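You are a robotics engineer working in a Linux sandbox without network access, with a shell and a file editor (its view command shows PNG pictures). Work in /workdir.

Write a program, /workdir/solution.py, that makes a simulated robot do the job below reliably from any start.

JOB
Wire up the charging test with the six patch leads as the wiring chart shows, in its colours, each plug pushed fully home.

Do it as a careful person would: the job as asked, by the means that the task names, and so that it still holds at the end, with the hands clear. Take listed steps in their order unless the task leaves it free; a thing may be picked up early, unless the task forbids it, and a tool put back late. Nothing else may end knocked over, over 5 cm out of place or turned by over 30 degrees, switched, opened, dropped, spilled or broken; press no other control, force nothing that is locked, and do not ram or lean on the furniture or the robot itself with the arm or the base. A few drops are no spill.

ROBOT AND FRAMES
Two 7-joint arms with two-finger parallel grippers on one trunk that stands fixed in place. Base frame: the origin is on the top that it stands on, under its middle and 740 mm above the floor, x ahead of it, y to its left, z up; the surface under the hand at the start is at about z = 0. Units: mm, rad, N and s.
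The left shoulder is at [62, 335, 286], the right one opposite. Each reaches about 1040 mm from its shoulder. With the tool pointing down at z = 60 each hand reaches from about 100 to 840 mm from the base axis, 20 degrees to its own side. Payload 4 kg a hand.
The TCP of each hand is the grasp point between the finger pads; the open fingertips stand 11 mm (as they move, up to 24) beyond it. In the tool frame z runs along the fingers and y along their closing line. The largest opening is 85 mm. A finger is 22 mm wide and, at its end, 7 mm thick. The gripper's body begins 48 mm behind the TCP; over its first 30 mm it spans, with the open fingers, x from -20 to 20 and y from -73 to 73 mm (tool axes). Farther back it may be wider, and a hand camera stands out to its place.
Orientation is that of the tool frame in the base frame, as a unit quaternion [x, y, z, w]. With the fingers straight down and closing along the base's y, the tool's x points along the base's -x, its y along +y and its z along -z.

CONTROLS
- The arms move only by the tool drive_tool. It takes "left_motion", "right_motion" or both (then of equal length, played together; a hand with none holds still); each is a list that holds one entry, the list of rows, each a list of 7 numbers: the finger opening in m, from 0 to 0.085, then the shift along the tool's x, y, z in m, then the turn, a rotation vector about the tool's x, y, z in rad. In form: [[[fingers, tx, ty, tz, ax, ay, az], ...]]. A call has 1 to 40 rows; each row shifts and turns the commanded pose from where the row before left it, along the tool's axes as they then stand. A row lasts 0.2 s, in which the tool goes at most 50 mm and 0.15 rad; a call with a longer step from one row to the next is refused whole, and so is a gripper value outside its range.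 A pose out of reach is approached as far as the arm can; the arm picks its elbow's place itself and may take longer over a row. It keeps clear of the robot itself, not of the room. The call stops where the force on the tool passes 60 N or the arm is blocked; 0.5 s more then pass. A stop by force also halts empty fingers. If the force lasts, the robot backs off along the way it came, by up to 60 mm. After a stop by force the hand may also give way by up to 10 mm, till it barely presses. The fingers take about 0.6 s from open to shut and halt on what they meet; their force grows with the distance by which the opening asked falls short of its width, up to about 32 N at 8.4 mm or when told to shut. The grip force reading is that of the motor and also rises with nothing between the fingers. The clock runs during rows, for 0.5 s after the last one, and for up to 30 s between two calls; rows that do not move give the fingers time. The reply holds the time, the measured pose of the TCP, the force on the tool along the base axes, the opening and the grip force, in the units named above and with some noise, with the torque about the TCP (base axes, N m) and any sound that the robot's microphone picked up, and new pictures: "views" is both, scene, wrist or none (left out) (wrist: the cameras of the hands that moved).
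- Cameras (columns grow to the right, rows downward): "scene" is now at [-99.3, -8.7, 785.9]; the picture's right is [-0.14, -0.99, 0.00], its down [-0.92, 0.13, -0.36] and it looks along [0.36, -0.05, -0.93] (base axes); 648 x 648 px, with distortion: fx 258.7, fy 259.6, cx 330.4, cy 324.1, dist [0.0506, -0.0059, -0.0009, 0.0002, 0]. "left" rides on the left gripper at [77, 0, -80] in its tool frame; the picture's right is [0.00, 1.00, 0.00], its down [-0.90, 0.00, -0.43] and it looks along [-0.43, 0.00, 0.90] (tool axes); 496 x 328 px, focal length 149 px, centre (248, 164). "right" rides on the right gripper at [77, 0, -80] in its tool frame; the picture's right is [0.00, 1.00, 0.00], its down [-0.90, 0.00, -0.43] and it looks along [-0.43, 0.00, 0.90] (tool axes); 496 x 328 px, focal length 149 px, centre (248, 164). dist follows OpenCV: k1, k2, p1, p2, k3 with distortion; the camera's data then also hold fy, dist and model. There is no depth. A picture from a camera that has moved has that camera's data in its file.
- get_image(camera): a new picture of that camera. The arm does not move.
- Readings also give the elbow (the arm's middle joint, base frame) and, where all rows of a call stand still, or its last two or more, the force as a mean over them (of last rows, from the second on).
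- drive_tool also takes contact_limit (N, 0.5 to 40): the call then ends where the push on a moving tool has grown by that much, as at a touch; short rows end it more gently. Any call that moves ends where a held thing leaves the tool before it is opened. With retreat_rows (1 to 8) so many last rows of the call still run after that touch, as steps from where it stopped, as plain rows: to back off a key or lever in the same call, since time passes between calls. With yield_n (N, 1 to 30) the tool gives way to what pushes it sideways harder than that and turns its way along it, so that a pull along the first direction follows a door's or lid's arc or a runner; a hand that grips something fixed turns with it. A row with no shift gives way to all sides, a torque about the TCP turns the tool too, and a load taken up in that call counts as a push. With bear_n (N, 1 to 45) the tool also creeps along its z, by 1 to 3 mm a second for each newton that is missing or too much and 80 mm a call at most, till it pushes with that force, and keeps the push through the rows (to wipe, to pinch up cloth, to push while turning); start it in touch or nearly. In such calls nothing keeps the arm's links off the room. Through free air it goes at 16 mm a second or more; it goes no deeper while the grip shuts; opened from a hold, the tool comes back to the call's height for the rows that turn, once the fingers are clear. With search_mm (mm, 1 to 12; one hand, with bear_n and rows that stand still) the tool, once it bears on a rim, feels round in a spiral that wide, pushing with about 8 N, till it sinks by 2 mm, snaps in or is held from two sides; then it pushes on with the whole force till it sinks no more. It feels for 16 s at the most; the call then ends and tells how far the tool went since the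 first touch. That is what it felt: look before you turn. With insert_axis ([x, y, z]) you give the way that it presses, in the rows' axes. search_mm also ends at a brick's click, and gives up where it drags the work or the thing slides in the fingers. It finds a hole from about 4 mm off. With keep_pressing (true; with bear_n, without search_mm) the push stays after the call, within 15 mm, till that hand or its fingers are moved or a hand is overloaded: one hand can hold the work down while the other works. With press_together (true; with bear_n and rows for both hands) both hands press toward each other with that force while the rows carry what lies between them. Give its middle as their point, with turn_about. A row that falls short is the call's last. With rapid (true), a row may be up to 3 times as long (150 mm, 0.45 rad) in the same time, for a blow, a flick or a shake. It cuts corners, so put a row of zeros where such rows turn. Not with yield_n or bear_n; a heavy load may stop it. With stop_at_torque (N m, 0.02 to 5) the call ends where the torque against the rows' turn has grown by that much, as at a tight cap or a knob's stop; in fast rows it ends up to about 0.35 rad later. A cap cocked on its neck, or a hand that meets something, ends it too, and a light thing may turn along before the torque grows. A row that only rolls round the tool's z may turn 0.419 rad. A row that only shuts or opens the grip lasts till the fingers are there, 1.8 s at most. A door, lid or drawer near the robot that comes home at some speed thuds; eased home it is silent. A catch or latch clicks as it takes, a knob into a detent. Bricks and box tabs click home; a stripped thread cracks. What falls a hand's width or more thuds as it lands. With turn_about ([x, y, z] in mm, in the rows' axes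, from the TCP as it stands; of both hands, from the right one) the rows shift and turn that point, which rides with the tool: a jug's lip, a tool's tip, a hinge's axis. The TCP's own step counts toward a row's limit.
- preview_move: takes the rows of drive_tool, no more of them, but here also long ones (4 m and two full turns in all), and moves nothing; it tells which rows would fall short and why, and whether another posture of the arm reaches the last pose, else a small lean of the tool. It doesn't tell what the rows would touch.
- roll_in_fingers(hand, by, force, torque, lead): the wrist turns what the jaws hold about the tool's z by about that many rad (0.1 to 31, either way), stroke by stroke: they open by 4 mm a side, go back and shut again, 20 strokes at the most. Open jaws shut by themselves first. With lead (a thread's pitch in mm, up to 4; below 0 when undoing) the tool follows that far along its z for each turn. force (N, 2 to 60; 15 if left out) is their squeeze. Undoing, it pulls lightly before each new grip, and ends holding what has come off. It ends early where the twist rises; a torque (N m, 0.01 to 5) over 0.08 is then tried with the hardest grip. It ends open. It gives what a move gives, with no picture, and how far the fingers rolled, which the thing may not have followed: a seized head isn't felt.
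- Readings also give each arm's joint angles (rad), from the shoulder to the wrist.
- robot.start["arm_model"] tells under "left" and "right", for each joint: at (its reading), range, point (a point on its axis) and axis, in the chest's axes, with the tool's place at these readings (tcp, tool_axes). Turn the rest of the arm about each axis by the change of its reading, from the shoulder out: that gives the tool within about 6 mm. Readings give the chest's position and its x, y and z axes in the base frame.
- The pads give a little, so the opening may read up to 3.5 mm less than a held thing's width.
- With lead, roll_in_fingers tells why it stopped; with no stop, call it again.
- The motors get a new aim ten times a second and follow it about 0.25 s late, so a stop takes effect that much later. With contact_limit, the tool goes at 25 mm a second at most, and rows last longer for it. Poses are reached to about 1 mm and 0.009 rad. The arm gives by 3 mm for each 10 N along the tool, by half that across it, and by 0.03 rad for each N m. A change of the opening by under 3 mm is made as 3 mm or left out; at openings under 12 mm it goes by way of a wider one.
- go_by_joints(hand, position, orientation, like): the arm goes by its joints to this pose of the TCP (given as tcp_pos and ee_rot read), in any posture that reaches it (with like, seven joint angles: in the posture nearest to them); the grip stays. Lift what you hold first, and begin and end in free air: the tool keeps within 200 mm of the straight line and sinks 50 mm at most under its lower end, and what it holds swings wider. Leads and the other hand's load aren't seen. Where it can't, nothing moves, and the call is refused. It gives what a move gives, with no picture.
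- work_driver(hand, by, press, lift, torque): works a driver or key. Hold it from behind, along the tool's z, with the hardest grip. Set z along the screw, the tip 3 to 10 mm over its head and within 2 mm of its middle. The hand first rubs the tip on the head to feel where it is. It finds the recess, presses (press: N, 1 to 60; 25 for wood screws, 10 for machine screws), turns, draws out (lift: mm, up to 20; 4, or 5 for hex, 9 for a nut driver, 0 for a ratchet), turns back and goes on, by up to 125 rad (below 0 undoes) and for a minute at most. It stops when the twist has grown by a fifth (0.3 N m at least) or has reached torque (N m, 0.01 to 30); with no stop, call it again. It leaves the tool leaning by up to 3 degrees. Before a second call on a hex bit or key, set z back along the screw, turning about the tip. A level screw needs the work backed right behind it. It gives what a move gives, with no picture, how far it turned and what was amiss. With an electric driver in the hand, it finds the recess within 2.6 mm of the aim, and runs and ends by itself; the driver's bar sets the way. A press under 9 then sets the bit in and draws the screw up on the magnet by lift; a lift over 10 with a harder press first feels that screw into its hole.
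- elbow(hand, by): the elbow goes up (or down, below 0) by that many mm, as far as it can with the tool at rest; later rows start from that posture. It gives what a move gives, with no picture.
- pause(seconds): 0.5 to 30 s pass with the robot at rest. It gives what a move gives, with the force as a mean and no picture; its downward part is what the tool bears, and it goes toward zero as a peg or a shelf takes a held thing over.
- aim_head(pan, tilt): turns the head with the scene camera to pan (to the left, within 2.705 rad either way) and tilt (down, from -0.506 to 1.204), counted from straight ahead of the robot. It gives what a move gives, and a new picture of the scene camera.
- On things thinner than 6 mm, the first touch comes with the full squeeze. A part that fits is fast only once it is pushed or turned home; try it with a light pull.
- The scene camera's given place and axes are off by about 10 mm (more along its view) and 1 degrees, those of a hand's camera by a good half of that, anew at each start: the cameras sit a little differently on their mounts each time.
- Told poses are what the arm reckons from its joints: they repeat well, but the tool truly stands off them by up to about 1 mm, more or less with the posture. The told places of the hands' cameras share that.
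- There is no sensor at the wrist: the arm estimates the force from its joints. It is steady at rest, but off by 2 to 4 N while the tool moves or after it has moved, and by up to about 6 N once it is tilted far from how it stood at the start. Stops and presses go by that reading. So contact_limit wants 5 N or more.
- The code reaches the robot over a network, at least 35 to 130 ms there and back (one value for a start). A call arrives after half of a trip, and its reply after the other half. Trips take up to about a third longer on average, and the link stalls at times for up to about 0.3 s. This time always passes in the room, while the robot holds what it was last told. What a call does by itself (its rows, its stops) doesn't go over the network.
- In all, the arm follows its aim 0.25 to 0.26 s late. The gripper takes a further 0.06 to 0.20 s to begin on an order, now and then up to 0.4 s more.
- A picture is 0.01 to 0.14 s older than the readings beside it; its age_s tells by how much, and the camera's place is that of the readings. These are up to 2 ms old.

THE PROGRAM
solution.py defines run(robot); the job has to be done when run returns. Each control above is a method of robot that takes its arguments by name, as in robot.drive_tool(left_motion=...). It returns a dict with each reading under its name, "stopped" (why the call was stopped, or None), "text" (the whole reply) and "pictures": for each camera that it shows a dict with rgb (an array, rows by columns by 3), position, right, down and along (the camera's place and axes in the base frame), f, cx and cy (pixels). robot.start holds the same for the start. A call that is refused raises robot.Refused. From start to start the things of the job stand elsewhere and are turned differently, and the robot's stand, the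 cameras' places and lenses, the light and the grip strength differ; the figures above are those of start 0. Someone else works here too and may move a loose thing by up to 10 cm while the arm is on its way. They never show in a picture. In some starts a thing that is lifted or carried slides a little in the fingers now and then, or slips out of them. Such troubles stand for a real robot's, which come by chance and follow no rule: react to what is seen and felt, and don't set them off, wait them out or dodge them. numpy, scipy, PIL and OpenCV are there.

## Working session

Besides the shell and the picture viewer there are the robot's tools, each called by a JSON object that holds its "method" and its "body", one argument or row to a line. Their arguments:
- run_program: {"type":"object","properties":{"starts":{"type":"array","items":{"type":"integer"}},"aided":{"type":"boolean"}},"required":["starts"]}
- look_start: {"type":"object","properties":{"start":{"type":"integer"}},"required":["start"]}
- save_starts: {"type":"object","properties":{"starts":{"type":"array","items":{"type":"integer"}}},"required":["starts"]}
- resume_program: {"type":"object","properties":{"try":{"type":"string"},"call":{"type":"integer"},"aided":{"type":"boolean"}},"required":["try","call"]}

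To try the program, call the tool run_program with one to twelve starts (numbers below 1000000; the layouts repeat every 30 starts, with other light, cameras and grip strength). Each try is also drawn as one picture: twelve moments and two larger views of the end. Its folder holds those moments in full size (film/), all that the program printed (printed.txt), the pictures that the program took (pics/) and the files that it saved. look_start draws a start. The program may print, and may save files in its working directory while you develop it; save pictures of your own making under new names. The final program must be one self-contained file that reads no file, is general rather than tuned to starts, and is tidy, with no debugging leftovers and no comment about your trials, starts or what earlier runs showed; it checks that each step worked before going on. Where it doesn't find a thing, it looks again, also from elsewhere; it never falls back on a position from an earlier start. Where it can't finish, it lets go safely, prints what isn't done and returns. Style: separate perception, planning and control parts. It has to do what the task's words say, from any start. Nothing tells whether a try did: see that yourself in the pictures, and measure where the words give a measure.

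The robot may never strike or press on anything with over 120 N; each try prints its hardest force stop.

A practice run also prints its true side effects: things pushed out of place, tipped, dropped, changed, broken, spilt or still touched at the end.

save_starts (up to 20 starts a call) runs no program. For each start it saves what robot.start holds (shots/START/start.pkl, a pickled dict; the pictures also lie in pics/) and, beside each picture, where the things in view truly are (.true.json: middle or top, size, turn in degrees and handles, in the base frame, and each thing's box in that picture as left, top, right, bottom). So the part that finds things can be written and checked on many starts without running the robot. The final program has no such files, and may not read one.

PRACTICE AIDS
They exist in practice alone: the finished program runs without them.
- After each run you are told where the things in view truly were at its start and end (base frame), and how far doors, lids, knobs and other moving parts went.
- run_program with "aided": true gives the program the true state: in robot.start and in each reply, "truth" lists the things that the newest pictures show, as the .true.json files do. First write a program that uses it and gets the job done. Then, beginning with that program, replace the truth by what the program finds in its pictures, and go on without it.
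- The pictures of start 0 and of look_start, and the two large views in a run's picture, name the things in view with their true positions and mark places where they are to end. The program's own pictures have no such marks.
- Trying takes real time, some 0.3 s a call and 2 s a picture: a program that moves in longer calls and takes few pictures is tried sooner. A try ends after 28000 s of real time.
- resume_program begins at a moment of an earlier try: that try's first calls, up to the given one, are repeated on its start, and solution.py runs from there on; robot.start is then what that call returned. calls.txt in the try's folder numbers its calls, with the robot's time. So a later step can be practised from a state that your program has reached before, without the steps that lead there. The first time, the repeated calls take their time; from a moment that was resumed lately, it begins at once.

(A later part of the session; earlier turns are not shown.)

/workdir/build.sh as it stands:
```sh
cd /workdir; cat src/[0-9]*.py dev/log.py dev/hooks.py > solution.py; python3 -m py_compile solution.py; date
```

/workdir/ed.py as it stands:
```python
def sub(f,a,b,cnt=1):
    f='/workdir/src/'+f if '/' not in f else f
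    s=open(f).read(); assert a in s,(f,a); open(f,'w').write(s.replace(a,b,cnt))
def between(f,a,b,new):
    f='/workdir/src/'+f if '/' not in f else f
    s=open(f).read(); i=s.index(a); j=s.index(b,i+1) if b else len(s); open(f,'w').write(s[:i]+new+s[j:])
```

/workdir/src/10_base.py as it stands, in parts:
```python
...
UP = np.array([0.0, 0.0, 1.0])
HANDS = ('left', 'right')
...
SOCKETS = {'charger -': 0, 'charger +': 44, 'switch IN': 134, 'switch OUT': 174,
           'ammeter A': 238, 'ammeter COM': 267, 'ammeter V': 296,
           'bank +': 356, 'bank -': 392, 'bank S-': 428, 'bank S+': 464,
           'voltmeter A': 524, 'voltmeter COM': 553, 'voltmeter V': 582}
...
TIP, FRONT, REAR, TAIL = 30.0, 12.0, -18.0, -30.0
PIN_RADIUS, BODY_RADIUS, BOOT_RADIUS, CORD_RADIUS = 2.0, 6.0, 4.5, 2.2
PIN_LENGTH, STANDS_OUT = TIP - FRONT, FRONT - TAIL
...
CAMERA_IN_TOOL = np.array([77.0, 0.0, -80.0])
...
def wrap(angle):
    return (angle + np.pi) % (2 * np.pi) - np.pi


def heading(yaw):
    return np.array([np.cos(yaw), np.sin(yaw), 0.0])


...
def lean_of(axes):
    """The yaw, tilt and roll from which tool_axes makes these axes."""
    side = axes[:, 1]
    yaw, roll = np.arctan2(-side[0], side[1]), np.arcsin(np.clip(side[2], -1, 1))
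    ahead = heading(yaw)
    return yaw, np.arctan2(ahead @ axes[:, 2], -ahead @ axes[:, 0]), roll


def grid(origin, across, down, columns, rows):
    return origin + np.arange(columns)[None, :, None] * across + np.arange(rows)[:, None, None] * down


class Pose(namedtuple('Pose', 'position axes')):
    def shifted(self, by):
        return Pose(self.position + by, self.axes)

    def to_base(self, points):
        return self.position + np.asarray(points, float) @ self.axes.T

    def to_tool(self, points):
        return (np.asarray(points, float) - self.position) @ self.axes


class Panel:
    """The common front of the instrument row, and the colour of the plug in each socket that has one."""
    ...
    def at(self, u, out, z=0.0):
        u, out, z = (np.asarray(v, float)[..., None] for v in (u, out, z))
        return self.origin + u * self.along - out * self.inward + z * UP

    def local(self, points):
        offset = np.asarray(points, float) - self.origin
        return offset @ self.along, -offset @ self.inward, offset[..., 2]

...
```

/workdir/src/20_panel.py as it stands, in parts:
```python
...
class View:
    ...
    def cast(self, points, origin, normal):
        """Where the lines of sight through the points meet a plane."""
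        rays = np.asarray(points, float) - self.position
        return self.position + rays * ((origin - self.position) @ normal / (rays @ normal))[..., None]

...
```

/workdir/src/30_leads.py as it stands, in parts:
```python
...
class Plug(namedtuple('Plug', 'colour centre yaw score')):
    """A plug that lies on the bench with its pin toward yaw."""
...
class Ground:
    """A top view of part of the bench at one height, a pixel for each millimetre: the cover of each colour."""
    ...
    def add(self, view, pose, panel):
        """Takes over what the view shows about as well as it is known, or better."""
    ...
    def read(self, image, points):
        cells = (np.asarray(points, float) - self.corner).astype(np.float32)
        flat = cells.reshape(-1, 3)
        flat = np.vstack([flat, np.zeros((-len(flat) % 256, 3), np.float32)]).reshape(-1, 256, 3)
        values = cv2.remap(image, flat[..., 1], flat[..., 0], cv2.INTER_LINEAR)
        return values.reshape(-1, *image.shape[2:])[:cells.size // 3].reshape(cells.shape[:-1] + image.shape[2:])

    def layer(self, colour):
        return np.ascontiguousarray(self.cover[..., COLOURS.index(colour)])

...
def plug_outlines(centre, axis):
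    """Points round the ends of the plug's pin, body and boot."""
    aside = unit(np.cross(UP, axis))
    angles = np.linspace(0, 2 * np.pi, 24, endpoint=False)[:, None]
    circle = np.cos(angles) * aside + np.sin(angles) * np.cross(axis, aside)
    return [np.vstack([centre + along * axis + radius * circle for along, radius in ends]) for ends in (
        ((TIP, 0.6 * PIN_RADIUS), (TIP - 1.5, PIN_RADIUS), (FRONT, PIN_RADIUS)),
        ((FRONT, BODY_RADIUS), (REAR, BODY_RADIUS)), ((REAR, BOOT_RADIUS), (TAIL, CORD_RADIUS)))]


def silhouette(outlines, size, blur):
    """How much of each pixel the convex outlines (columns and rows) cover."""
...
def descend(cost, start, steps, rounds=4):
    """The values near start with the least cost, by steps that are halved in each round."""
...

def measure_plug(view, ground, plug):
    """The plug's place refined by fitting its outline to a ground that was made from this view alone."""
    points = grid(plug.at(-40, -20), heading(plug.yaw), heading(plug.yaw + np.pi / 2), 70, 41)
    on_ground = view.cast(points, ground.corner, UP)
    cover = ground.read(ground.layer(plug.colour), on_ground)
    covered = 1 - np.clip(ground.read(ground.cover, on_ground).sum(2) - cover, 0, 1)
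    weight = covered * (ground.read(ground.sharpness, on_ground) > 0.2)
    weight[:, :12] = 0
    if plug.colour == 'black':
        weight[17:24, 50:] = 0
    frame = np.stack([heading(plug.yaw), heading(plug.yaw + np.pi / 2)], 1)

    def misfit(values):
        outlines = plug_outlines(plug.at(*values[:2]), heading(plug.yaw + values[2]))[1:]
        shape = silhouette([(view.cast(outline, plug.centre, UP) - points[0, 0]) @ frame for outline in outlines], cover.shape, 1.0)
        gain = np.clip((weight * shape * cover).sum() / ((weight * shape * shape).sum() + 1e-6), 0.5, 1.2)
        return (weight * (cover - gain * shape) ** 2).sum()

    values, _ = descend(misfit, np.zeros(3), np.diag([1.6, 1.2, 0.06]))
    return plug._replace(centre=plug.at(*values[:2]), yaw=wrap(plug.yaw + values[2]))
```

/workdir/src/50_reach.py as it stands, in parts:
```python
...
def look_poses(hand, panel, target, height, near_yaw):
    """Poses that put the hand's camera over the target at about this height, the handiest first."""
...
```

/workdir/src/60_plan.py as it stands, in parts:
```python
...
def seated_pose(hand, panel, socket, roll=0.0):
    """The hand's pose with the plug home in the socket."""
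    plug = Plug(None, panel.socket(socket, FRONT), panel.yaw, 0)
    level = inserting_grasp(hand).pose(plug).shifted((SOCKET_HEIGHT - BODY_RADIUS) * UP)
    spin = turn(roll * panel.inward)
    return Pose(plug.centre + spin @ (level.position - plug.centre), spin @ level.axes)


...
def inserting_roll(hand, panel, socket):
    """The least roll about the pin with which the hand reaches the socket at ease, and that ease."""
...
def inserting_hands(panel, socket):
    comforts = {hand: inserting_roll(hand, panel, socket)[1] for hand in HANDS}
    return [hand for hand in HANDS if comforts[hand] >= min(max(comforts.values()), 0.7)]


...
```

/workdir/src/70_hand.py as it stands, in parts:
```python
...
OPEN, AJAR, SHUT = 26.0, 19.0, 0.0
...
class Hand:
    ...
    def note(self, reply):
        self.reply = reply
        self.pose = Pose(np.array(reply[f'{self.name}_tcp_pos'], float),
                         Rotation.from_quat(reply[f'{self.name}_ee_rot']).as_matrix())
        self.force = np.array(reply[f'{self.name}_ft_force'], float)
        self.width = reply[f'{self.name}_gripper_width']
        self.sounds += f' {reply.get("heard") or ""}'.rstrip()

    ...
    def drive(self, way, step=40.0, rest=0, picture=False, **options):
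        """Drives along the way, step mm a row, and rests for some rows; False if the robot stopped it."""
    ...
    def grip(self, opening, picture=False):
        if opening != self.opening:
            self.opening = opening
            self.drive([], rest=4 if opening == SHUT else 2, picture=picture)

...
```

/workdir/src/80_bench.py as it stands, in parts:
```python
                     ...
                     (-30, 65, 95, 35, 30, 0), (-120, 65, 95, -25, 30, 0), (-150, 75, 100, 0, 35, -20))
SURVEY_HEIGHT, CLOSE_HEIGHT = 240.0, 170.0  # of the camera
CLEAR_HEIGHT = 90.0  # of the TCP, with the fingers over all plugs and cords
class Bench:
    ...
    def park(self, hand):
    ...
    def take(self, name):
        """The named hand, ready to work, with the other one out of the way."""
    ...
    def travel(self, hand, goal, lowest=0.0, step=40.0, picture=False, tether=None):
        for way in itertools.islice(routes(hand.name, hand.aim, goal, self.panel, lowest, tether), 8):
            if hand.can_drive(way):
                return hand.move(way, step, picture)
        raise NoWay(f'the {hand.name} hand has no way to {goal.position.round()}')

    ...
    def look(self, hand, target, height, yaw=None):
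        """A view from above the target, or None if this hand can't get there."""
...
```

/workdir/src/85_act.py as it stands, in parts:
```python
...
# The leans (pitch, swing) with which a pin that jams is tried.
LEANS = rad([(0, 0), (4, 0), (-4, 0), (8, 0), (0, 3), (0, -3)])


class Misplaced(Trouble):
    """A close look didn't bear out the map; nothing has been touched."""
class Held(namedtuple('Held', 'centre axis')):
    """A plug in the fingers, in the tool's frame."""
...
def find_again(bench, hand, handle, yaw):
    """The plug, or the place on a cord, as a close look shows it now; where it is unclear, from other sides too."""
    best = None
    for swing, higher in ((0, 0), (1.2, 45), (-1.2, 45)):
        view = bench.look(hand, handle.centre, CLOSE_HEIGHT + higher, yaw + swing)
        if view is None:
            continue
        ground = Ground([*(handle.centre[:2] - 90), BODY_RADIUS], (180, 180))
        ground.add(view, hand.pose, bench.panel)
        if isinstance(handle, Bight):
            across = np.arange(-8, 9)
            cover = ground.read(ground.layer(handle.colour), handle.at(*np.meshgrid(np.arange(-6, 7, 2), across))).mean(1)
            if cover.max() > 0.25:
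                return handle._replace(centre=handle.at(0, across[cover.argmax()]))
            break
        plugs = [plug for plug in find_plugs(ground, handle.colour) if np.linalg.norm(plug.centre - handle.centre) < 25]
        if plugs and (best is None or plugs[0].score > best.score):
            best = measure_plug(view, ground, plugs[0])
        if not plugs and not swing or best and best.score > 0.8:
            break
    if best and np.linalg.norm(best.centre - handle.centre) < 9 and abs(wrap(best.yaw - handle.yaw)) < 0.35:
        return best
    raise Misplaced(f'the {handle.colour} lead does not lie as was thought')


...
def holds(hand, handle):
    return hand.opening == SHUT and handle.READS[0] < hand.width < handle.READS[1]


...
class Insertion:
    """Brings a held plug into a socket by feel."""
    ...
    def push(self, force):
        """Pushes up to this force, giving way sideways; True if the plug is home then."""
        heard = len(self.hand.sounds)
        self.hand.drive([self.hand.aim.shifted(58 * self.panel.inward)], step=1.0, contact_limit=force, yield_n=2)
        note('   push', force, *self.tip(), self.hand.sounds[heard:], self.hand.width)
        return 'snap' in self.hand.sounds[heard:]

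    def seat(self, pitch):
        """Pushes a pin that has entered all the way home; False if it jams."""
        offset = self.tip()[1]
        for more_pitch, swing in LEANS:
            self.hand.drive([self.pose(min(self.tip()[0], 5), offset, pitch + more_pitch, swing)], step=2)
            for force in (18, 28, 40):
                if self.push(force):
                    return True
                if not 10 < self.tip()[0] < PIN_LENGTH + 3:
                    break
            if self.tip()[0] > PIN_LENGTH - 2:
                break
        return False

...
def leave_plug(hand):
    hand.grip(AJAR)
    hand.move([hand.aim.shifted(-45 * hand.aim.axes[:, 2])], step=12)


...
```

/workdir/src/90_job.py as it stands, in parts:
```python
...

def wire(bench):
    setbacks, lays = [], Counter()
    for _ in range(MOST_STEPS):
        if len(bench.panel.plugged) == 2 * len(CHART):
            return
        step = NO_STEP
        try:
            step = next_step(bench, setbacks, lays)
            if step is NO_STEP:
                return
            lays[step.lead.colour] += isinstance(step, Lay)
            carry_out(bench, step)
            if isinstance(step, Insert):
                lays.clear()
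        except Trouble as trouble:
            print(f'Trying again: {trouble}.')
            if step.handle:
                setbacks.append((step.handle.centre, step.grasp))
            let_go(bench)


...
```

```bash
cd /workdir && cat > /tmp/e.py <<'EOF'
from ed import *
between('30_leads.py','def measure_plug(',None,'''def outline_misfit(view, ground, plug):
    """Rates the plug's outline against a ground that was made from this view alone.

    Returns a function of a shift along, a shift across and a turn: 0 for a perfect fit, 1 or more for none.
    """
    points = grid(plug.at(-40, -20), heading(plug.yaw), heading(plug.yaw + np.pi / 2), 70, 41)
    on_ground = view.cast(points, ground.corner, UP)
    cover = ground.read(ground.layer(plug.colour), on_ground)
    covered = 1 - np.clip(ground.read(ground.cover, on_ground).sum(2) - cover, 0, 1)
    weight = covered * (ground.read(ground.sharpness, on_ground) > 0.2)
    weight[:, :12] = 0
    if plug.colour == 'black':
        weight[17:24, 50:] = 0
    frame = np.stack([heading(plug.yaw), heading(plug.yaw + np.pi / 2)], 1)

    def misfit(values):
        outlines = plug_outlines(plug.at(*values[:2]), heading(plug.yaw + values[2]))
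        shape = silhouette([(view.cast(outline, plug.centre, UP) - points[0, 0]) @ frame for outline in outlines], cover.shape, 1.0)
        gain = np.clip((weight * shape * cover).sum() / ((weight * shape * shape).sum() + 1e-6), 0.5, 1.2)
        return ((weight * (cover - gain * shape) ** 2).sum() + 1e-3) / ((weight * cover ** 2).sum() + 1e-3)

    return misfit


def ground_round(view, pose, panel, point):
    """A small ground, made from this view alone, round the place where the point shows."""
    ground = Ground([*(view.cast(point, BODY_RADIUS * UP, UP)[:2] - 90), BODY_RADIUS], (180, 180))
    ground.add(view, pose, panel)
    return ground


def measure_plug(view, ground, plug):
    """The plug's place refined by fitting its outline."""
    values, _ = descend(outline_misfit(view, ground, plug), np.zeros(3), np.diag([1.6, 1.2, 0.06]))
    return plug._replace(centre=plug.at(*values[:2]), yaw=wrap(plug.yaw + values[2]))


def shortfall(view, pose, panel, socket):
    """How far the plug in the socket is from being home; infinite if no plug shows there."""
    ground = ground_round(view, pose, Panel(*panel.values), panel.socket(socket, FRONT))
    short, shifts = 0.0, np.arange(-8, 8.1, 0.5)
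    for _ in range(3):
        misfit = outline_misfit(view, ground, Plug(panel.plugged[socket], panel.socket(socket, FRONT + short), panel.yaw, 0))
        least, shift = min((misfit([-shift, across, 0]), shift) for shift in shifts for across in (-1, 0, 1))
        short += shift
        if abs(shift) < 3:
            break
    note('   short', socket, short, least)
    return short if least < 0.75 else np.inf
''')
sub('30_leads.py','''"""Points round the ends of the plug's pin, body and boot."""''','''"""Points round the ends of the plug's body and boot."""''')
sub('30_leads.py','''        ((TIP, 0.6 * PIN_RADIUS), (TIP - 1.5, PIN_RADIUS), (FRONT, PIN_RADIUS)),
''','')
sub('10_base.py','PIN_RADIUS, BODY_RADIUS, BOOT_RADIUS, CORD_RADIUS = 2.0, 6.0, 4.5, 2.2','BODY_RADIUS, BOOT_RADIUS, CORD_RADIUS = 6.0, 4.5, 2.2')
sub('85_act.py','''        ground = Ground([*(handle.centre[:2] - 90), BODY_RADIUS], (180, 180))
        ground.add(view, hand.pose, bench.panel)
''','''        ground = ground_round(view, hand.pose, bench.panel, handle.centre)
''')
s=open('src/85_act.py').read()
s+='''

def find_loose_plugs(bench):
    """The sockets whose plug isn't home in any of three views, each with how far it is from home."""
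    panel, found = bench.panel, {socket: [] for socket in bench.panel.plugged}

    def doubtful(views):
        return [socket for socket in SOCKETS if socket in found and len(found[socket]) == views and min(found[socket], default=np.inf) > LOOSE]

    for views, (aside, out) in enumerate(((20, 45), (-15, 55), (0, 35))):
        for name in sorted(HANDS, key=lambda name: bench.hands[name].parked):
            for socket in doubtful(views):
                target = panel.at(SOCKETS[socket] + aside, out)
                if socket in doubtful(views) and look_poses(name, panel, target, INSPECTION_HEIGHT, 0):
                    hand = bench.take(name)
                    view = bench.look(hand, target, INSPECTION_HEIGHT)
                    for near in doubtful(views) if view else ():
                        if abs(SOCKETS[near] - SOCKETS[socket] - aside) < 55:
                            found[near].append(shortfall(view, hand.pose, panel, near))
    return {socket: min(shorts) for socket, shorts in found.items() if len(shorts) > 1 and min(shorts) > LOOSE}


def reseat(bench, socket, short):
    """Takes a plug that stands out of its socket and pushes it home."""
    panel = bench.panel
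    hand = bench.take(inserting_hands(panel, socket)[0])
    plug = Plug(panel.plugged[socket], panel.socket(socket, FRONT + short), panel.yaw, 0)
    pose = seated_pose(hand.name, panel, socket, inserting_roll(hand.name, panel, socket)[0]).shifted(-short * panel.inward)
    hand.grip(AJAR)
    bench.travel(hand, pose.shifted(-45 * pose.axes[:, 2]), CLEAR_HEIGHT)
    if hand.drive([pose], step=4, contact_limit=8):
        hand.grip(SHUT)
        insertion = Insertion(hand, panel, socket, Held(pose.to_tool(plug.centre), panel.inward @ pose.axes))
        for force in PUSHES:
            if not holds(hand, plug) or insertion.push(force):
                break
    leave_plug(hand)
'''
s=s.replace("for force in (18, 28, 40):","for force in PUSHES:")
s=s.replace("(0, 3), (0, -3)])\n","(0, 3), (0, -3)])\nPUSHES = (18, 28, 40)  # N\nLOOSE = 2.5  # a plug that seems to stand out by more than this isn't home\n")
open('src/85_act.py','w').write(s)
sub('80_bench.py','SURVEY_HEIGHT, CLOSE_HEIGHT = 240.0, 170.0','SURVEY_HEIGHT, INSPECTION_HEIGHT, CLOSE_HEIGHT = 240.0, 210.0, 170.0')
sub('90_job.py','''        wire(bench)
    except''','''        wire(bench)
        note('LOOSE', find_loose_plugs(bench))
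        for hand in bench.hands.values():
            bench.park(hand)
    except''')
EOF
python3 /tmp/e.py && bash build.sh && grep -n PIN_RADIUS src/*.py; python3 - <<'EOF'
from lib import *
p=Panel(417.5,215,0)
for s in SOCKETS:
    for h in HANDS:
        ps=look_poses(h,p,p.at(SOCKETS[s]+20,45),210,0)
        print(s,h,len(ps),[(np.degrees(lean_of(q.axes))[:2].round(),np.round(p.local(q.to_base(CAMERA_IN_TOOL)))) for q in ps[:1]])
EOF
```

```text
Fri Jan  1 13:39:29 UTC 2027
charger - left 51 [(array([ 90., -15.]), array([-25.,  45., 210.]))]
charger - right 48 [(array([-120.,    0.]), array([ 10.,  39., 210.]))]
charger + left 52 [(array([-120.,    0.]), array([ 54.,  39., 210.]))]
charger + right 52 [(array([-120.,    0.]), array([ 54.,  39., 210.]))]
switch IN left 55 [(array([-120.,    0.]), array([144.,  39., 210.]))]
switch IN right 55 [(array([-120.,    0.]), array([144.,  39., 210.]))]
switch OUT left 55 [(array([-120.,    0.]), array([184.,  39., 210.]))]
switch OUT right 55 [(array([-120.,    0.]), array([184.,  39., 210.]))]
ammeter A left 55 [(array([-120.,    0.]), array([248.,  39., 210.]))]
ammeter A right 55 [(array([-120.,    0.]), array([248.,  39., 210.]))]
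ammeter COM left 54 [(array([-120.,    0.]), array([277.,  39., 210.]))]
ammeter COM right 55 [(array([-120.,    0.]), array([277.,  39., 210.]))]
ammeter V left 53 [(array([-120.,    0.]), array([306.,  39., 210.]))]
ammeter V right 53 [(array([-120.,    0.]), array([306.,  39., 210.]))]
bank + left 51 [(array([-120.,    0.]), array([366.,  39., 210.]))]
bank + right 50 [(array([-120.,    0.]), array([366.,  39., 210.]))]
bank - left 47 [(array([120.,   0.]), array([422.,  39., 210.]))]
bank - right 50 [(array([120.,   0.]), array([422.,  39., 210.]))]
bank S- left 40 [(array([120.,   0.]), array([458.,  39., 210.]))]
bank S- right 48 [(array([120.,   0.]), array([458.,  39., 210.]))]
bank S+ left 31 [(array([120.,   0.]), array([494.,  39., 210.]))]
bank S+ right 47 [(array([120.,   0.]), array([494.,  39., 210.]))]
voltmeter A left 21 [(array([120., -15.]), array([505.,  67., 210.]))]
voltmeter A right 49 [(array([-0., 15.]), array([544., 129., 260.]))]
voltmeter COM left 9 [(array([120., -15.]), array([534.,  67., 210.]))]
voltmeter COM right 50 [(array([-90.,   0.]), array([562.,  45., 210.]))]
voltmeter V left 8 [(array([120., -15.]), array([563.,  67., 210.]))]
voltmeter V right 53 [(array([-60.,   0.]), array([592.,  51., 210.]))]
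```

```bash
cd /workdir && python3 - <<'EOF'
from ed import *
sub('85_act.py','view = bench.look(hand, target, INSPECTION_HEIGHT)','view = bench.look(hand, target, INSPECTION_HEIGHT, panel.yaw + np.pi)')
EOF
bash build.sh; python3 - <<'EOF'
from lib import *
p=Panel(417.5,215,0)
for s in list(SOCKETS)[::3]+['voltmeter V']:
    for h in HANDS:
        ps=look_poses(h,p,p.at(SOCKETS[s]+20,45),210,np.pi)
        print(s,h,len(ps),[(np.degrees(lean_of(q.axes))[:2].round(),np.round(p.local(q.to_base(CAMERA_IN_TOOL)))) for q in ps[:1]])
EOF
```

```text
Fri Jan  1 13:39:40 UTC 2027
charger - left 51 [(array([-150.,    0.]), array([ 14.,  35., 210.]))]
charger - right 48 [(array([180.,   0.]), array([ 20.,  34., 210.]))]
switch OUT left 55 [(array([180.,   0.]), array([194.,  34., 210.]))]
switch OUT right 55 [(array([180.,   0.]), array([194.,  34., 210.]))]
ammeter V left 53 [(array([180.,   0.]), array([316.,  34., 210.]))]
ammeter V right 53 [(array([180.,   0.]), array([316.,  34., 210.]))]
bank S- left 40 [(array([180.,   0.]), array([448.,  34., 210.]))]
bank S- right 48 [(array([120.,   0.]), array([458.,  39., 210.]))]
voltmeter COM left 9 [(array([150., -15.]), array([551.,  84., 210.]))]
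voltmeter COM right 50 [(array([-120.,    0.]), array([563.,  39., 210.]))]
voltmeter V left 8 [(array([150., -15.]), array([580.,  84., 210.]))]
voltmeter V right 53 [(array([-120.,    0.]), array([592.,  39., 210.]))]
```

{"method": "run_program", "body": {
  "starts": [17,26,2,4,6,12,27,29]
}}

```text
start 17: the program ran to its end; ended at 2544 s after 1085 calls; force stops 15, the hardest at 73 N; side effects: rig red1 lead is still touched; picture: runs/020_start17/film.png
truly, at the start (base frame, mm): red patch lead middle [237.0, 413.0, 3.0]; red banana plug middle [204.0, 328.0, 6.0], turned 10.0 degrees; red banana plug middle [247.0, 323.0, 6.0], turned 158.0 degrees; red patch lead middle [324.0, 349.0, 3.0]; red banana plug middle [293.0, 264.0, 6.0], turned 11.0 degrees; red banana plug middle [336.0, 259.0, 6.0], turned 160.0 degrees; red patch lead middle [352.0, -38.0, 4.0]; red banana plug middle [308.0, 41.0, 6.0], turned -164.0 degrees; red banana plug middle [343.0, 51.0, 6.0], turned -163.0 degrees; black patch lead middle [284.0, 61.0, 2.0]; black banana plug middle [191.0, 200.0, 6.0], turned 36.0 degrees; black banana plug middle [231.0, 221.0, 6.0], turned 36.0 degrees; yellow patch lead middle [380.0, -234.0, 3.0]; yellow banana plug middle [352.0, -147.0, 6.0], turned 161.0 degrees; yellow banana plug middle [396.0, -144.0, 6.0], turned 42.0 degrees; blue patch lead middle [197.0, -371.0, 3.0]
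truly, at the end (base frame, mm): red patch lead middle [346.0, 13.0, 90.0]; red banana plug middle [405.0, -41.0, 50.0], turned 92.0 degrees; red banana plug middle [406.0, 48.0, 50.0], turned 93.0 degrees; red patch lead middle [338.0, 216.0, 29.0]; red banana plug middle [406.0, 271.0, 50.0], turned 96.0 degrees; red banana plug middle [406.0, 181.0, 50.0], turned 89.0 degrees; red patch lead middle [331.0, 116.0, 30.0]; red banana plug middle [406.0, 77.0, 50.0], turned -90.0 degrees; red banana plug middle [406.0, 141.0, 50.0], turned 90.0 degrees; black patch lead middle [218.0, -67.0, 11.0]; black banana plug middle [340.0, -17.0, 6.0], turned -103.0 degrees; black banana plug middle [406.0, -77.0, 50.0], turned -90.0 degrees; yellow patch lead middle [329.0, -209.0, 26.0]; yellow banana plug middle [406.0, -149.0, 50.0], turned -87.0 degrees; yellow banana plug middle [406.0, -267.0, 50.0], turned 90.0 degrees; blue patch lead middle [352.0, -157.0, 35.0]
w the measured one.
Trying again: the right hand did not get to [367. -72. 160.]: stopped in row 3 (right hand): the force on the tool passed its limit at 60 N (the readings are from after the stop); the commanded pose is now the measured one.
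Trying again: the right hand did not get to [367. -72. 160.]: stopped in row 3 (right hand): the force on the tool passed its limit at 61 N (the readings are from after the stop); the commanded pose is now the measured one.
Trying again: the right hand did not get to [367. -72. 160.]: stopped in row 3 (right hand): the force on the tool passed its limit at 60 N (the readings are from after the stop); the commanded pose is now the measured one.
Trying again: the right hand did not get to [367. -72. 160.]: stopped in row 3 (right hand): the force on the tool passed its limit at 60 N (the readings are from after the stop); the commanded pose is now the measured one.
Trying again: the right hand did not get to [367. -72. 160.]: stopped in row 3 (right hand): the force on the tool passed its limit at 60 N (the readings are from after the stop); the commanded pose is now the measured one.
Trying again: the right hand did not get to [367. -72. 160.]: None.
Trying again: the right hand did not get to [367. -82. 160.]: stopped in row 2 (right hand): the force on the tool passed its limit at 69 N (the readings are from after the stop); the commanded pose is now the measured one.
Trying again: the right hand did not get to [367. -72. 160.]: stopped in row 3 (right hand): the force on the tool passed its limit at 61 N (the readings are from after the stop); the commanded pose is now the measured one.
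Trying again: the right hand did not get to [367. -72. 160.]: stopped in row 3 (right hand): the force on the tool passed its limit at 60 N (the readings are from after the stop); the commanded pose is now the measured one.
Trying again: the right hand did not get to [367. -72. 160.]: None.
Trying again: the right hand did not get to [367. -82. 160.]: stopped in row 2 (right hand): the force on the tool passed its limit at 68 N (the readings are from after the stop); the commanded pose is now the measured one.
Trying again: the right hand did not get to [367. -72. 160.]: None.
Stopped: the right hand did not get to [307. 251. 130.]: stopped in row 11 (right hand): the force on the tool passed its limit at 67 N (the readings are from after the stop); the commanded pose is now the measured one.
Not done: the black plug for charger -.

start 26: the program ran to its end; ended at 1597 s after 651 calls; force stops 0; side effects: none; picture: runs/020_start26/film.png
truly, at the start (base frame, mm): red patch lead middle [126.0, 225.0, 3.0]; red banana plug middle [109.0, 136.0, 6.0], turned 21.0 degrees; red banana plug middle [153.0, 139.0, 6.0], turned 169.0 degrees; red patch lead middle [311.0, 263.0, 3.0]; red banana plug middle [293.0, 174.0, 6.0], turned 20.0 degrees; red banana plug middle [337.0, 176.0, 6.0], turned 168.0 degrees; red patch lead middle [363.0, -195.0, 5.0]; red banana plug middle [293.0, -134.0, 6.0], turned 10.0 degrees; red banana plug middle [328.0, -114.0, 6.0], turned 34.0 degrees; black patch lead middle [368.0, -120.0, 3.0]; black banana plug middle [345.0, 50.0, 6.0], turned 0.0 degrees; black banana plug middle [390.0, 44.0, 6.0], turned 3.0 degrees; yellow patch lead middle [406.0, -444.0, 3.0]; yellow banana plug middle [340.0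, -382.0, 6.0], turned -170.0 degrees; yellow banana plug middle [377.0, -358.0, 6.0], turned 67.0 degrees; blue patch lead middle [240.0, -377.0, 3.0]
truly, at the end (base frame, mm): red patch lead middle [334.0, 22.0, 31.0]; red banana plug middle [406.0, 41.0, 50.0], turned -90.0 degrees; red banana plug middle [406.0, -23.0, 50.0], turned 90.0 degrees; red patch lead middle [338.0, 119.0, 29.0]; red banana plug middle [406.0, 171.0, 50.0], turned 93.0 degrees; red banana plug middle [406.0, 81.0, 50.0], turned 90.0 degrees; red patch lead middle [326.0, -92.0, 27.0]; red banana plug middle [406.0, -52.0, 50.0], turned 86.0 degrees; red banana plug middle [406.0, -141.0, 50.0], turned 90.0 degrees; black patch lead middle [308.0, -3.0, 33.0]; black banana plug middle [406.0, -177.0, 50.0], turned 90.0 degrees; black banana plug middle [406.0, 215.0, 50.0], turned -89.0 degrees; yellow patch lead middle [329.0, -307.0, 26.0]; yellow banana plug middle [406.0, -249.0, 50.0], turned -88.0 degrees; yellow banana plug middle [406.0, -367.0, 50.0], turned 86.0 degrees; blue patch lead middle [333.0, -270.0, 41.0]

start 2: the program ran to its end; ended at 1377 s after 513 calls; force stops 0; side effects: none; picture: runs/020_start2/film.png
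truly, at the start (base frame, mm): red patch lead middle [147.0, 268.0, 3.0]; red banana plug middle [116.0, 183.0, 6.0], turned 11.0 degrees; red banana plug middle [159.0, 178.0, 6.0], turned 159.0 degrees; red patch lead middle [323.0, 160.0, 3.0]; red banana plug middle [335.0, 70.0, 6.0], turned 39.0 degrees; red banana plug middle [376.0, 86.0, 6.0], turned -173.0 degrees; red patch lead middle [328.0, -173.0, 3.0]; red banana plug middle [312.0, -83.0, 6.0], turned 29.0 degrees; red banana plug middle [356.0, -86.0, 6.0], turned 165.0 degrees; black patch lead middle [151.0, -165.0, 2.0]; black banana plug middle [138.0, 2.0, 6.0], turned 4.0 degrees; black banana plug middle [182.0, 0.0, 6.0], turned 3.0 degrees; yellow patch lead middle [366.0, -279.0, 3.0]; yellow banana plug middle [294.0, -224.0, 6.0], turned 56.0 degrees; yellow banana plug middle [328.0, -197.0, 6.0], turned -117.0 degrees; blue patch lead middle [157.0, -429.0, 3.0]
truly, at the end (base frame, mm): red patch lead middle [339.0, 115.0, 29.0]; red banana plug middle [406.0, 171.0, 50.0], turned -112.0 degrees; red banana plug middle [406.0, 81.0, 50.0], turned 90.0 degrees; red patch lead middle [322.0, 8.0, 32.0]; red banana plug middle [406.0, -23.0, 50.0], turned -89.0 degrees; red banana plug middle [406.0, 41.0, 50.0], turned 90.0 degrees; red patch lead middle [325.0, -97.0, 27.0]; red banana plug middle [406.0, -52.0, 50.0], turned -90.0 degrees; red banana plug middle [406.0, -141.0, 50.0], turned 89.0 degrees; black patch lead middle [282.0, 18.0, 21.0]; black banana plug middle [406.0, 215.0, 50.0], turned -77.0 degrees; black banana plug middle [406.0, -177.0, 50.0], turned -85.0 degrees; yellow patch lead middle [326.0, -309.0, 30.0]; yellow banana plug middle [406.0, -249.0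, 50.0], turned -89.0 degrees; yellow banana plug middle [406.0, -367.0, 50.0], turned 90.0 degrees; blue patch lead middle [338.0, -278.0, 32.0]

start 4: the program ran to its end; ended at 1587 s after 651 calls; force stops 0; side effects: none; picture: runs/020_start4/film.png
truly, at the start (base frame, mm): red patch lead middle [95.0, 223.0, 3.0]; red banana plug middle [120.0, 135.0, 6.0], turned 48.0 degrees; red banana plug middle [158.0, 158.0, 6.0], turned -164.0 degrees; red patch lead middle [299.0, 251.0, 3.0]; red banana plug middle [263.0, 168.0, 6.0], turned 8.0 degrees; red banana plug middle [306.0, 160.0, 6.0], turned 156.0 degrees; red patch lead middle [354.0, -47.0, 3.0]; red banana plug middle [312.0, 35.0, 6.0], turned 54.0 degrees; red banana plug middle [355.0, 45.0, 6.0], turned 163.0 degrees; black patch lead middle [251.0, -188.0, 2.0]; black banana plug middle [160.0, -47.0, 6.0], turned 36.0 degrees; black banana plug middle [200.0, -28.0, 6.0], turned 38.0 degrees; yellow patch lead middle [343.0, -319.0, 4.0]; yellow banana plug middle [294.0, -243.0, 6.0], turned -138.0 degrees; yellow banana plug middle [336.0, -228.0, 6.0], turned -164.0 degrees; blue patch lead middle [174.0, -377.0, 3.0]
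truly, at the end (base frame, mm): red patch lead middle [323.0, -96.0, 31.0]; red banana plug middle [404.0, -141.0, 50.0], turned -87.0 degrees; red banana plug middle [406.0, -52.0, 50.0], turned 90.0 degrees; red patch lead middle [326.0, 125.0, 27.0]; red banana plug middle [406.0, 81.0, 50.0], turned -93.0 degrees; red banana plug middle [406.0, 171.0, 50.0], turned 90.0 degrees; red patch lead middle [331.0, 21.0, 32.0]; red banana plug middle [406.0, -23.0, 50.0], turned 82.0 degrees; red banana plug middle [406.0, 41.0, 50.0], turned 90.0 degrees; black patch lead middle [282.0, 18.0, 22.0]; black banana plug middle [406.0, 215.0, 50.0], turned -97.0 degrees; black banana plug middle [406.0, -177.0, 50.0], turned -87.0 degrees; yellow patch lead middle [336.0, -317.0, 32.0]; yellow banana plug middle [406.0, -367.0, 50.0], turned -90.0 degrees; yellow banana plug middle [406.0, -249.0, 50.0], turned 90.0 degrees; blue patch lead middle [340.0, -279.0, 31.0]
Trying again: something lies in the way of the fingers at the black lead.
Trying again: something lies in the way of the fingers at the black lead.
Trying again: something lies in the way of the fingers at the black lead.
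Trying again: something lies in the way of the fingers at the black lead.
Trying again: something lies in the way of the fingers at the black lead.

start 6: the program ran to its end; ended at 1228 s after 509 calls; force stops 0; side effects: none; picture: runs/020_start6/film.png
truly, at the start (base frame, mm): red patch lead middle [192.0, 239.0, 3.0]; red banana plug middle [181.0, 149.0, 6.0], turned 25.0 degrees; red banana plug middle [224.0, 154.0, 6.0], turned 173.0 degrees; red patch lead middle [313.0, 226.0, 3.0]; red banana plug middle [303.0, 136.0, 6.0], turned 25.0 degrees; red banana plug middle [346.0, 142.0, 6.0], turned 173.0 degrees; red patch lead middle [290.0, -189.0, 4.0]; red banana plug middle [291.0, -99.0, 6.0], turned 167.0 degrees; red banana plug middle [325.0, -106.0, 6.0], turned 170.0 degrees; black patch lead middle [223.0, -171.0, 2.0]; black banana plug middle [148.0, -21.0, 6.0], turned 30.0 degrees; black banana plug middle [189.0, -6.0, 6.0], turned 23.0 degrees; yellow patch lead middle [372.0, -363.0, 3.0]; yellow banana plug middle [335.0, -280.0, 6.0], turned 167.0 degrees; yellow banana plug middle [378.0, -272.0, 6.0], turned 45.0 degrees; blue patch lead middle [197.0, -432.0, 3.0]
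truly, at the end (base frame, mm): red patch lead middle [324.0, -96.0, 30.0]; red banana plug middle [406.0, -141.0, 50.0], turned -88.0 degrees; red banana plug middle [406.0, -52.0, 50.0], turned -93.0 degrees; red patch lead middle [337.0, 119.0, 29.0]; red banana plug middle [406.0, 171.0, 50.0], turned 153.0 degrees; red banana plug middle [406.0, 81.0, 50.0], turned 91.0 degrees; red patch lead middle [332.0, 20.0, 31.0]; red banana plug middle [406.0, -23.0, 50.0], turned 89.0 degrees; red banana plug middle [406.0, 41.0, 50.0], turned 90.0 degrees; black patch lead middle [282.0, 19.0, 21.0]; black banana plug middle [406.0, 215.0, 50.0], turned -69.0 degrees; black banana plug middle [406.0, -177.0, 50.0], turned -63.0 degrees; yellow patch lead middle [327.0, -309.0, 29.0]; yellow banana plug middle [406.0, -249.0, 50.0], turned -89.0 degrees; yellow banana plug middle [406.0, -367.0, 50.0], turned 79.0 degrees; blue patch lead middle [338.0, -278.0, 30.0]

start 12: the program ran to its end; ended at 2565 s after 1191 calls; force stops 0; side effects: none; picture: runs/020_start12/film.png
truly, at the start (base frame, mm): red patch lead middle [175.0, 253.0, 3.0]; red banana plug middle [182.0, 163.0, 6.0], turned 36.0 degrees; red banana plug middle [224.0, 177.0, 6.0], turned -176.0 degrees; red patch lead middle [344.0, 246.0, 3.0]; red banana plug middle [291.0, 172.0, 6.0], turned -4.0 degrees; red banana plug middle [331.0, 156.0, 6.0], turned 144.0 degrees; red patch lead middle [273.0, -107.0, 3.0]; red banana plug middle [301.0, -20.0, 6.0], turned 9.0 degrees; red banana plug middle [338.0, -43.0, 6.0], turned 118.0 degrees; black patch lead middle [204.0, -226.0, 4.0]; black banana plug middle [136.0, -73.0, 6.0], turned 22.0 degrees; black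 banana plug middle [179.0, -62.0, 6.0], turned 17.0 degrees; yellow patch lead middle [334.0, -417.0, 3.0]; yellow banana plug middle [289.0, -337.0, 6.0], turned 150.0 degrees; yellow banana plug middle [331.0, -326.0, 6.0], turned 93.0 degrees; blue patch lead middle [191.0, -361.0, 3.0]
truly, at the end (base frame, mm): red patch lead middle [175.0, 253.0, 3.0]; red banana plug middle [182.0, 163.0, 6.0], turned 36.0 degrees; red banana plug middle [224.0, 177.0, 6.0], turned -176.0 degrees; red patch lead middle [326.0, 125.0, 28.0]; red banana plug middle [406.0, 81.0, 50.0], turned -89.0 degrees; red banana plug middle [406.0, 171.0, 50.0], turned 88.0 degrees; red patch lead middle [331.0, 20.0, 33.0]; red banana plug middle [406.0, -23.0, 50.0], turned 86.0 degrees; red banana plug middle [406.0, 41.0, 50.0], turned 91.0 degrees; black patch lead middle [121.0, -88.0, 3.0]; black banana plug middle [111.0, -50.0, 6.0], turned 132.0 degrees; black banana plug middle [129.0, 153.0, 6.0], turned -2.0 degrees; yellow patch lead middle [345.0, -314.0, 28.0]; yellow banana plug middle [406.0, -367.0, 50.0], turned -90.0 degrees; yellow banana plug middle [405.0, -249.0, 50.0], turned 76.0 degrees; blue patch lead middle [335.0, -277.0, 40.0]
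way of the fingers at the blue lead.
Trying again: the blue lead does not lie as was thought.
Trying again: the blue lead does not lie as was thought.
Trying again: something lies in the way of the fingers at the blue lead.
Trying again: something lies in the way of the fingers at the blue lead.
Trying again: the blue lead does not lie as was thought.
Trying again: the left hand does not hold the blue lead (opening 0.0 mm).
Trying again: the blue lead does not lie as was thought.
Trying again: the left hand did not get to [ 241. -182.   54.]: stopped in row 3 (left hand): the force on the tool changed by as much as was asked; the commanded pose now lies on the row's line, as far along as the tool got.
Trying again: something lies in the way of the fingers at the blue lead.
Trying again: the left hand does not hold the blue lead (opening 0.0 mm).
Trying again: something lies in the way of the fingers at the blue lead.
Trying again: the blue lead does not lie as was thought.
Trying again: the blue lead does not lie as was thought.
Trying again: the left hand did not get to [ 286. -113.   56.]: stopped in row 4 (left hand): the force on the tool changed by as much as was asked; the commanded pose now lies on the row's line, as far along as the tool got.
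Trying again: the left hand did not get to [ 288. -117.   56.]: stopped in row 4 (left hand): the force on the tool changed by as much as was asked; the commanded pose now lies on the row's line, as far along as the tool got.
Trying again: the blue lead does not lie as was thought.
Trying again: the left hand did not get to [291. -96.  56.]: stopped in row 4 (left hand): the force on the tool changed by as much as was asked; the commanded pose now lies on the row's line, as far along as the tool got.
Trying again: the blue lead does not lie as was thought.
Trying again: the blue lead does not lie as was thought.
Trying again: the left hand did not get to [ 282. -126.   56.]: stopped in row 4 (left hand): the force on the tool changed by as much as was asked; the commanded pose now lies on the row's line, as far along as the tool got.
Trying again: the blue lead does not lie as was thought.
Trying again: the left hand does not hold the blue lead (opening 0.0 mm).
Trying again: the blue lead does not lie as was thought.
Not done: the red plug for ammeter COM.
Not done: the red plug for bank +.
Not done: the black plug for charger -.
Not done: the black plug for bank -.
Not done: the blue plug for voltmeter COM.

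start 27: the program ran to its end; ended at 1469 s after 598 calls; force stops 0; side effects: none; picture: runs/020_start27/film.png
truly, at the start (base frame, mm): red patch lead middle [114.0, 221.0, 3.0]; red banana plug middle [140.0, 134.0, 6.0], turned 48.0 degrees; red banana plug middle [178.0, 157.0, 6.0], turned -164.0 degrees; red patch lead middle [287.0, 241.0, 3.0]; red banana plug middle [290.0, 150.0, 6.0], turned 33.0 degrees; red banana plug middle [332.0, 162.0, 6.0], turned -179.0 degrees; red patch lead middle [334.0, -125.0, 3.0]; red banana plug middle [288.0, -46.0, 6.0], turned 57.0 degrees; red banana plug middle [330.0, -33.0, 6.0], turned 166.0 degrees; black patch lead middle [181.0, -178.0, 2.0]; black banana plug middle [127.0, -19.0, 6.0], turned 22.0 degrees; black banana plug middle [170.0, -10.0, 6.0], turned 26.0 degrees; yellow patch lead middle [277.0, -359.0, 3.0]; yellow banana plug middle [313.0, -276.0, 6.0], turned 119.0 degrees; yellow banana plug middle [348.0, -303.0, 6.0], turned -3.0 degrees; blue patch lead middle [178.0, -308.0, 5.0]
truly, at the end (base frame, mm): red patch lead middle [325.0, -96.0, 29.0]; red banana plug middle [406.0, -141.0, 50.0], turned -90.0 degrees; red banana plug middle [406.0, -52.0, 50.0], turned 91.0 degrees; red patch lead middle [336.0, 120.0, 29.0]; red banana plug middle [406.0, 171.0, 50.0], turned -91.0 degrees; red banana plug middle [406.0, 81.0, 50.0], turned 90.0 degrees; red patch lead middle [332.0, 19.0, 30.0]; red banana plug middle [406.0, -23.0, 50.0], turned 89.0 degrees; red banana plug middle [406.0, 41.0, 50.0], turned 89.0 degrees; black patch lead middle [308.0, 17.0, 25.0]; black banana plug middle [406.0, -177.0, 50.0], turned -85.0 degrees; black banana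 plug middle [406.0, 215.0, 50.0], turned -94.0 degrees; yellow patch lead middle [341.0, -314.0, 29.0]; yellow banana plug middle [406.0, -367.0, 50.0], turned -90.0 degrees; yellow banana plug middle [406.0, -249.0, 50.0], turned 78.0 degrees; blue patch lead middle [337.0, -269.0, 35.0]
Trying again: the left hand has no way to [ 341. -422.   71.].
Trying again: the black lead does not lie as was thought.

start 29: the program ran to its end; ended at 1538 s after 598 calls; force stops 0; side effects: none; picture: runs/020_start29/film.png
truly, at the start (base frame, mm): red patch lead middle [63.0, 181.0, 3.0]; red banana plug middle [61.0, 91.0, 6.0], turned 30.0 degrees; red banana plug middle [104.0, 100.0, 6.0], turned 178.0 degrees; red patch lead middle [302.0, 130.0, 3.0]; red banana plug middle [251.0, 55.0, 6.0], turned -2.0 degrees; red banana plug middle [292.0, 40.0, 6.0], turned 146.0 degrees; red patch lead middle [273.0, -238.0, 3.0]; red banana plug middle [282.0, -147.0, 6.0], turned 21.0 degrees; red banana plug middle [323.0, -162.0, 6.0], turned 130.0 degrees; black patch lead middle [167.0, -148.0, 2.0]; black banana plug middle [124.0, 15.0, 6.0], turned 14.0 degrees; black banana plug middle [168.0, 20.0, 6.0], turned 13.0 degrees; yellow patch lead middle [254.0, -461.0, 3.0]; yellow banana plug middle [238.0, -371.0, 6.0], turned 163.0 degrees; yellow banana plug middle [282.0, -374.0, 6.0], turned 25.0 degrees; blue patch lead middle [353.0, -561.0, 3.0]
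truly, at the end (base frame, mm): red patch lead middle [275.0, -146.0, 29.0]; red banana plug middle [356.0, -191.0, 50.0], turned -89.0 degrees; red banana plug middle [356.0, -102.0, 50.0], turned 90.0 degrees; red patch lead middle [283.0, -50.0, 30.0]; red banana plug middle [356.0, -9.0, 50.0], turned 125.0 degrees; red banana plug middle [356.0, -73.0, 50.0], turned 89.0 degrees; red patch lead middle [275.0, 72.0, 27.0]; red banana plug middle [356.0, 121.0, 50.0], turned -90.0 degrees; red banana plug middle [356.0, 31.0, 50.0], turned 88.0 degrees; black patch lead middle [232.0, -34.0, 19.0]; black banana plug middle [356.0, 165.0, 50.0], turned -84.0 degrees; black banana plug middle [356.0, -227.0, 50.0], turned 82.0 degrees; yellow patch lead middle [291.0, -362.0, 29.0]; yellow banana plug middle [356.0, -417.0, 50.0], turned -91.0 degrees; yellow banana plug middle [356.0, -299.0, 50.0], turned 90.0 degrees; blue patch lead middle [289.0, -331.0, 30.0]
Trying again: the left hand did not get to [ 231. -261.   42.]: None.
```

```bash
cd /workdir; for s in 26 2 4 6 27 29; do echo == $s; grep -e '  short' -e LOOSE runs/020_start$s/notes.txt | sed 's/^\[[0-9 ]*\] *//; s/short //' | tr '\n' ';'; echo; done; echo; grep -v -e probe -e '   face' -e '   held' -e '  short' runs/020_start4/notes.txt | cut -c1-130
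```

```text
== 26
charger - -1.5 0.08;charger + -1.0 0.02;switch IN -1.0 0.03;switch OUT -1.0 0.02;ammeter A -1.0 0.03;ammeter COM -1.0 0.03;bank + -1.0 0.04;bank - -1.0 0.1;bank S- 0.0 0.01;bank S+ 0.5 0.03;voltmeter COM -1.0 0.02;voltmeter V 0.0 0.03;LOOSE {};
== 2
charger - -1.0 0.09;charger + -0.5 0.03;switch IN -0.5 0.02;switch OUT -0.5 0.03;ammeter A -0.5 0.03;ammeter COM 0.0 0.02;bank + -0.5 0.04;bank - -1.0 0.15;bank S- 0.5 0.01;bank S+ 1.0 0.04;voltmeter COM 0.5 0.02;voltmeter V 0.5 0.04;LOOSE {};
== 4
charger - -2.5 0.11;charger + -1.0 0.01;switch IN -0.5 0.02;switch OUT -0.5 0.01;ammeter A -1.0 0.02;ammeter COM -0.5 0.03;bank + 0.5 0.02;bank - -1.5 0.12;bank S- 0.5 0.01;bank S+ -0.5 0.03;voltmeter COM 0.0 0.01;voltmeter V -0.5 0.03;LOOSE {};
== 6
charger - -1.5 0.07;charger + -1.0 0.03;switch IN -1.0 0.02;switch OUT -0.5 0.01;ammeter A -1.0 0.02;ammeter COM -1.0 0.02;bank + -1.5 0.03;bank - -2.0 0.13;bank S- -0.5 0.01;bank S+ -1.0 0.02;voltmeter COM -1.0 0.01;voltmeter V -1.0 0.03;LOOSE {};
== 27
charger - -2.0 0.1;charger + -1.5 0.02;switch IN -1.5 0.02;switch OUT -1.5 0.01;ammeter A -1.5 0.03;ammeter COM -1.5 0.03;bank + -1.5 0.04;bank - -4.0 0.13;bank S- -0.5 0.01;bank S+ 0.0 0.05;voltmeter COM -1.5 0.02;voltmeter V -2.0 0.02;LOOSE {};
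== 29
charger - -1.0 0.1;charger + 0.5 0.07;switch IN 0.0 0.04;switch OUT -0.5 0.04;ammeter A 0.0 0.08;ammeter COM 0.5 0.04;bank + -0.5 0.04;bank - -2.0 0.12;bank S- -0.5 0.03;bank S+ 2.0 0.03;voltmeter COM 0.0 0.01;voltmeter V 0.5 0.02;LOOSE {};

[46 102] PLAN 1 0.6s 12 Insert 0.9 red(177,105,102) left/0/22/0 -> ammeter A s1
[89 188]    push 18 14.1 [ 0.26 -5.09]  11.9
[90 192]    push 28 20.15 [ 0.26 -4.08]  snap 11.9
[97 200] PLAN 2 0.0s 12 Insert 0.1 red(313,49,-20) left/0/22/0 -> switch OUT s0
[114 245]    push 18 12.86 [0.32 0.31]  11.6
[115 250]    push 28 22.94 [ 0.25 -2.39]  snap 11.6
[120 255] PLAN 3 0.0s 12 Insert 1.3 red(46,156,-102) right/0/22/0 -> switch IN s-1
[142 330]    push 18 14.72 [ 0.08 -1.09]  11.9
[143 335]    push 28 23.4 [ 0.28 -3.46]  snap 11.9
[150 342] PLAN 4 0.0s 12 Insert 1.1 red(66,32,12) right/0/22/0 -> charger + s0
[167 386]    push 18 14.29 [ 0.21 -2.91]  11.9
[168 392]    push 28 23.62 [-0.24 -7.66]  snap 11.9
[173 398] PLAN 5 3.1s 12 Lay 22.9 black~(422,132,119) left/0/0/0 -> black~(371,273,119) s0
[197 458] PLAN 6 8.8s 12 Lay 21.3 yellow(422,93,46) left/0/24/0 -> yellow(-88,70,-120) s1
[220 547] PLAN 7 0.7s 12 Insert 3.4 yellow(-87,71,-102) left/0/22/0 -> bank S+ s1
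[242 630]    push 18 5.58 [ 0.21 -0.04]  11.9
[244 635]    push 18 13.59 [0.16 0.9 ]  11.9
[245 641]    push 28 18.63 [ 0.35 -0.52]  snap 11.9
[254 656] PLAN 8 0.0s 12 Insert 0.5 yellow(365,93,50) left/0/22/0 -> voltmeter V s0
[271 695]    push 18 18.27 [ 0.52 -0.81]  snap 11.9
[280 708] PLAN 9 0.8s 12 Lay 5.9 blue(523,185,64) left/0/-12/0 -> blue(388,130,-30) s-1
[302 771] PLAN 10 0.0s 12 Insert 3.2 blue(390,132,-28) left/0/22/0 -> bank S- s-1
[324 832]    push 18 6.63 [0.21 1.65]  11.6
[326 838]    push 18 12.9 [0.21 1.67]  11.6
[327 843]    push 28 14.02 [ 0.42 -0.1 ]  11.9
[328 852]    STOP stopped in row 39 (left hand): the arm was blocked (hand on something outside); the commanded pose is now the me
[328 852]    push 40 21.49 [ 1.36 -9.93]  snap 11.6
[335 860] PLAN 11 0.0s 12 Insert 1.2 blue(355,32,14) left/0/22/0 -> voltmeter COM s0
[352 903]    push 18 15.7 [ 0.55 -2.47]  11.9
[353 909]    push 28 23.1 [0.82 1.7 ]  snap 11.9
[360 919] PLAN 12 0.9s 12 Lay 7.6 red(57,260,-60) left/1/36/0 -> red(108,200,-60) s1
[380 980] PLAN 13 0.0s 12 Insert 4.6 red(105,199,-62) right/0/22/0 -> ammeter COM s1
[406 1061]    push 18 17.78 [0.17 0.62]  snap 11.6
[413 1070] PLAN 14 0.0s 12 Insert 0.5 red(353,52,-26) left/0/22/0 -> bank + s0
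[433 1128]    push 18 13.65 [ 0.07 -2.4 ]  11.9
[434 1133]    push 28 22.61 [ 0.08 -5.65]  snap 11.9
[439 1139] PLAN 15 1.5s 12 Lay 3.6 black(185,247,72) left/0/24/0 -> black(392,95,0) s0
[452 1163] TROUBLE something lies in the way of the fingers at the black lead
[459 1174] PLAN 16 1.0s 12 Insert 1.9 black(184,248,74) left/0/22/0 -> bank - s0
[472 1198] TROUBLE something lies in the way of the fingers at the black lead
[481 1212] PLAN 17 1.3s 12 Insert 6.2 black(186,248,74) left/0/22/0 -> bank - s0
[494 1236] TROUBLE something lies in the way of the fingers at the black lead
[503 1250] PLAN 18 1.1s 12 Lay 6.5 black(195,278,80) right/1/36/0 -> black(292,185,55) s0
[519 1287] TROUBLE something lies in the way of the fingers at the black lead
[527 1301]    PREVIEW right hand would fall short: row 11, 12, 13, 14 (row 11: joint 1 at its end (1 is at the shoulder); short by
[528 1301]    PREVIEW right hand would fall short: row 11, 12, 13, 14 (row 11: joint 1 at its end (1 is at the shoulder); short by
[530 1306] PLAN 19 1.3s 12 Lay 10.3 black(194,279,80) right/1/24/0 -> black(60,185,55) s0
[543 1328] TROUBLE something lies in the way of the fingers at the black lead
[550 1342] PLAN 20 1.0s 12 Insert 11.1 black(183,248,78) left/0/22/0 -> bank - s0
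[576 1411]    push 18 18.1 [ 0.45 -2.58]  snap 11.9
[583 1420] PLAN 21 0.6s 12 Lay 8.3 black(206,282,88) right/0/-24/-35 -> black(0,150,0) s0
[612 1498] PLAN 22 0.0s 12 Insert 0.1 black(-0,150,54) right/0/22/0 -> charger - s0
[634 1552]    push 18 18.08 [ 0.25 -0.33]  snap 11.9
[649 1578] LOOSE {}
[651 1586] END 12
```

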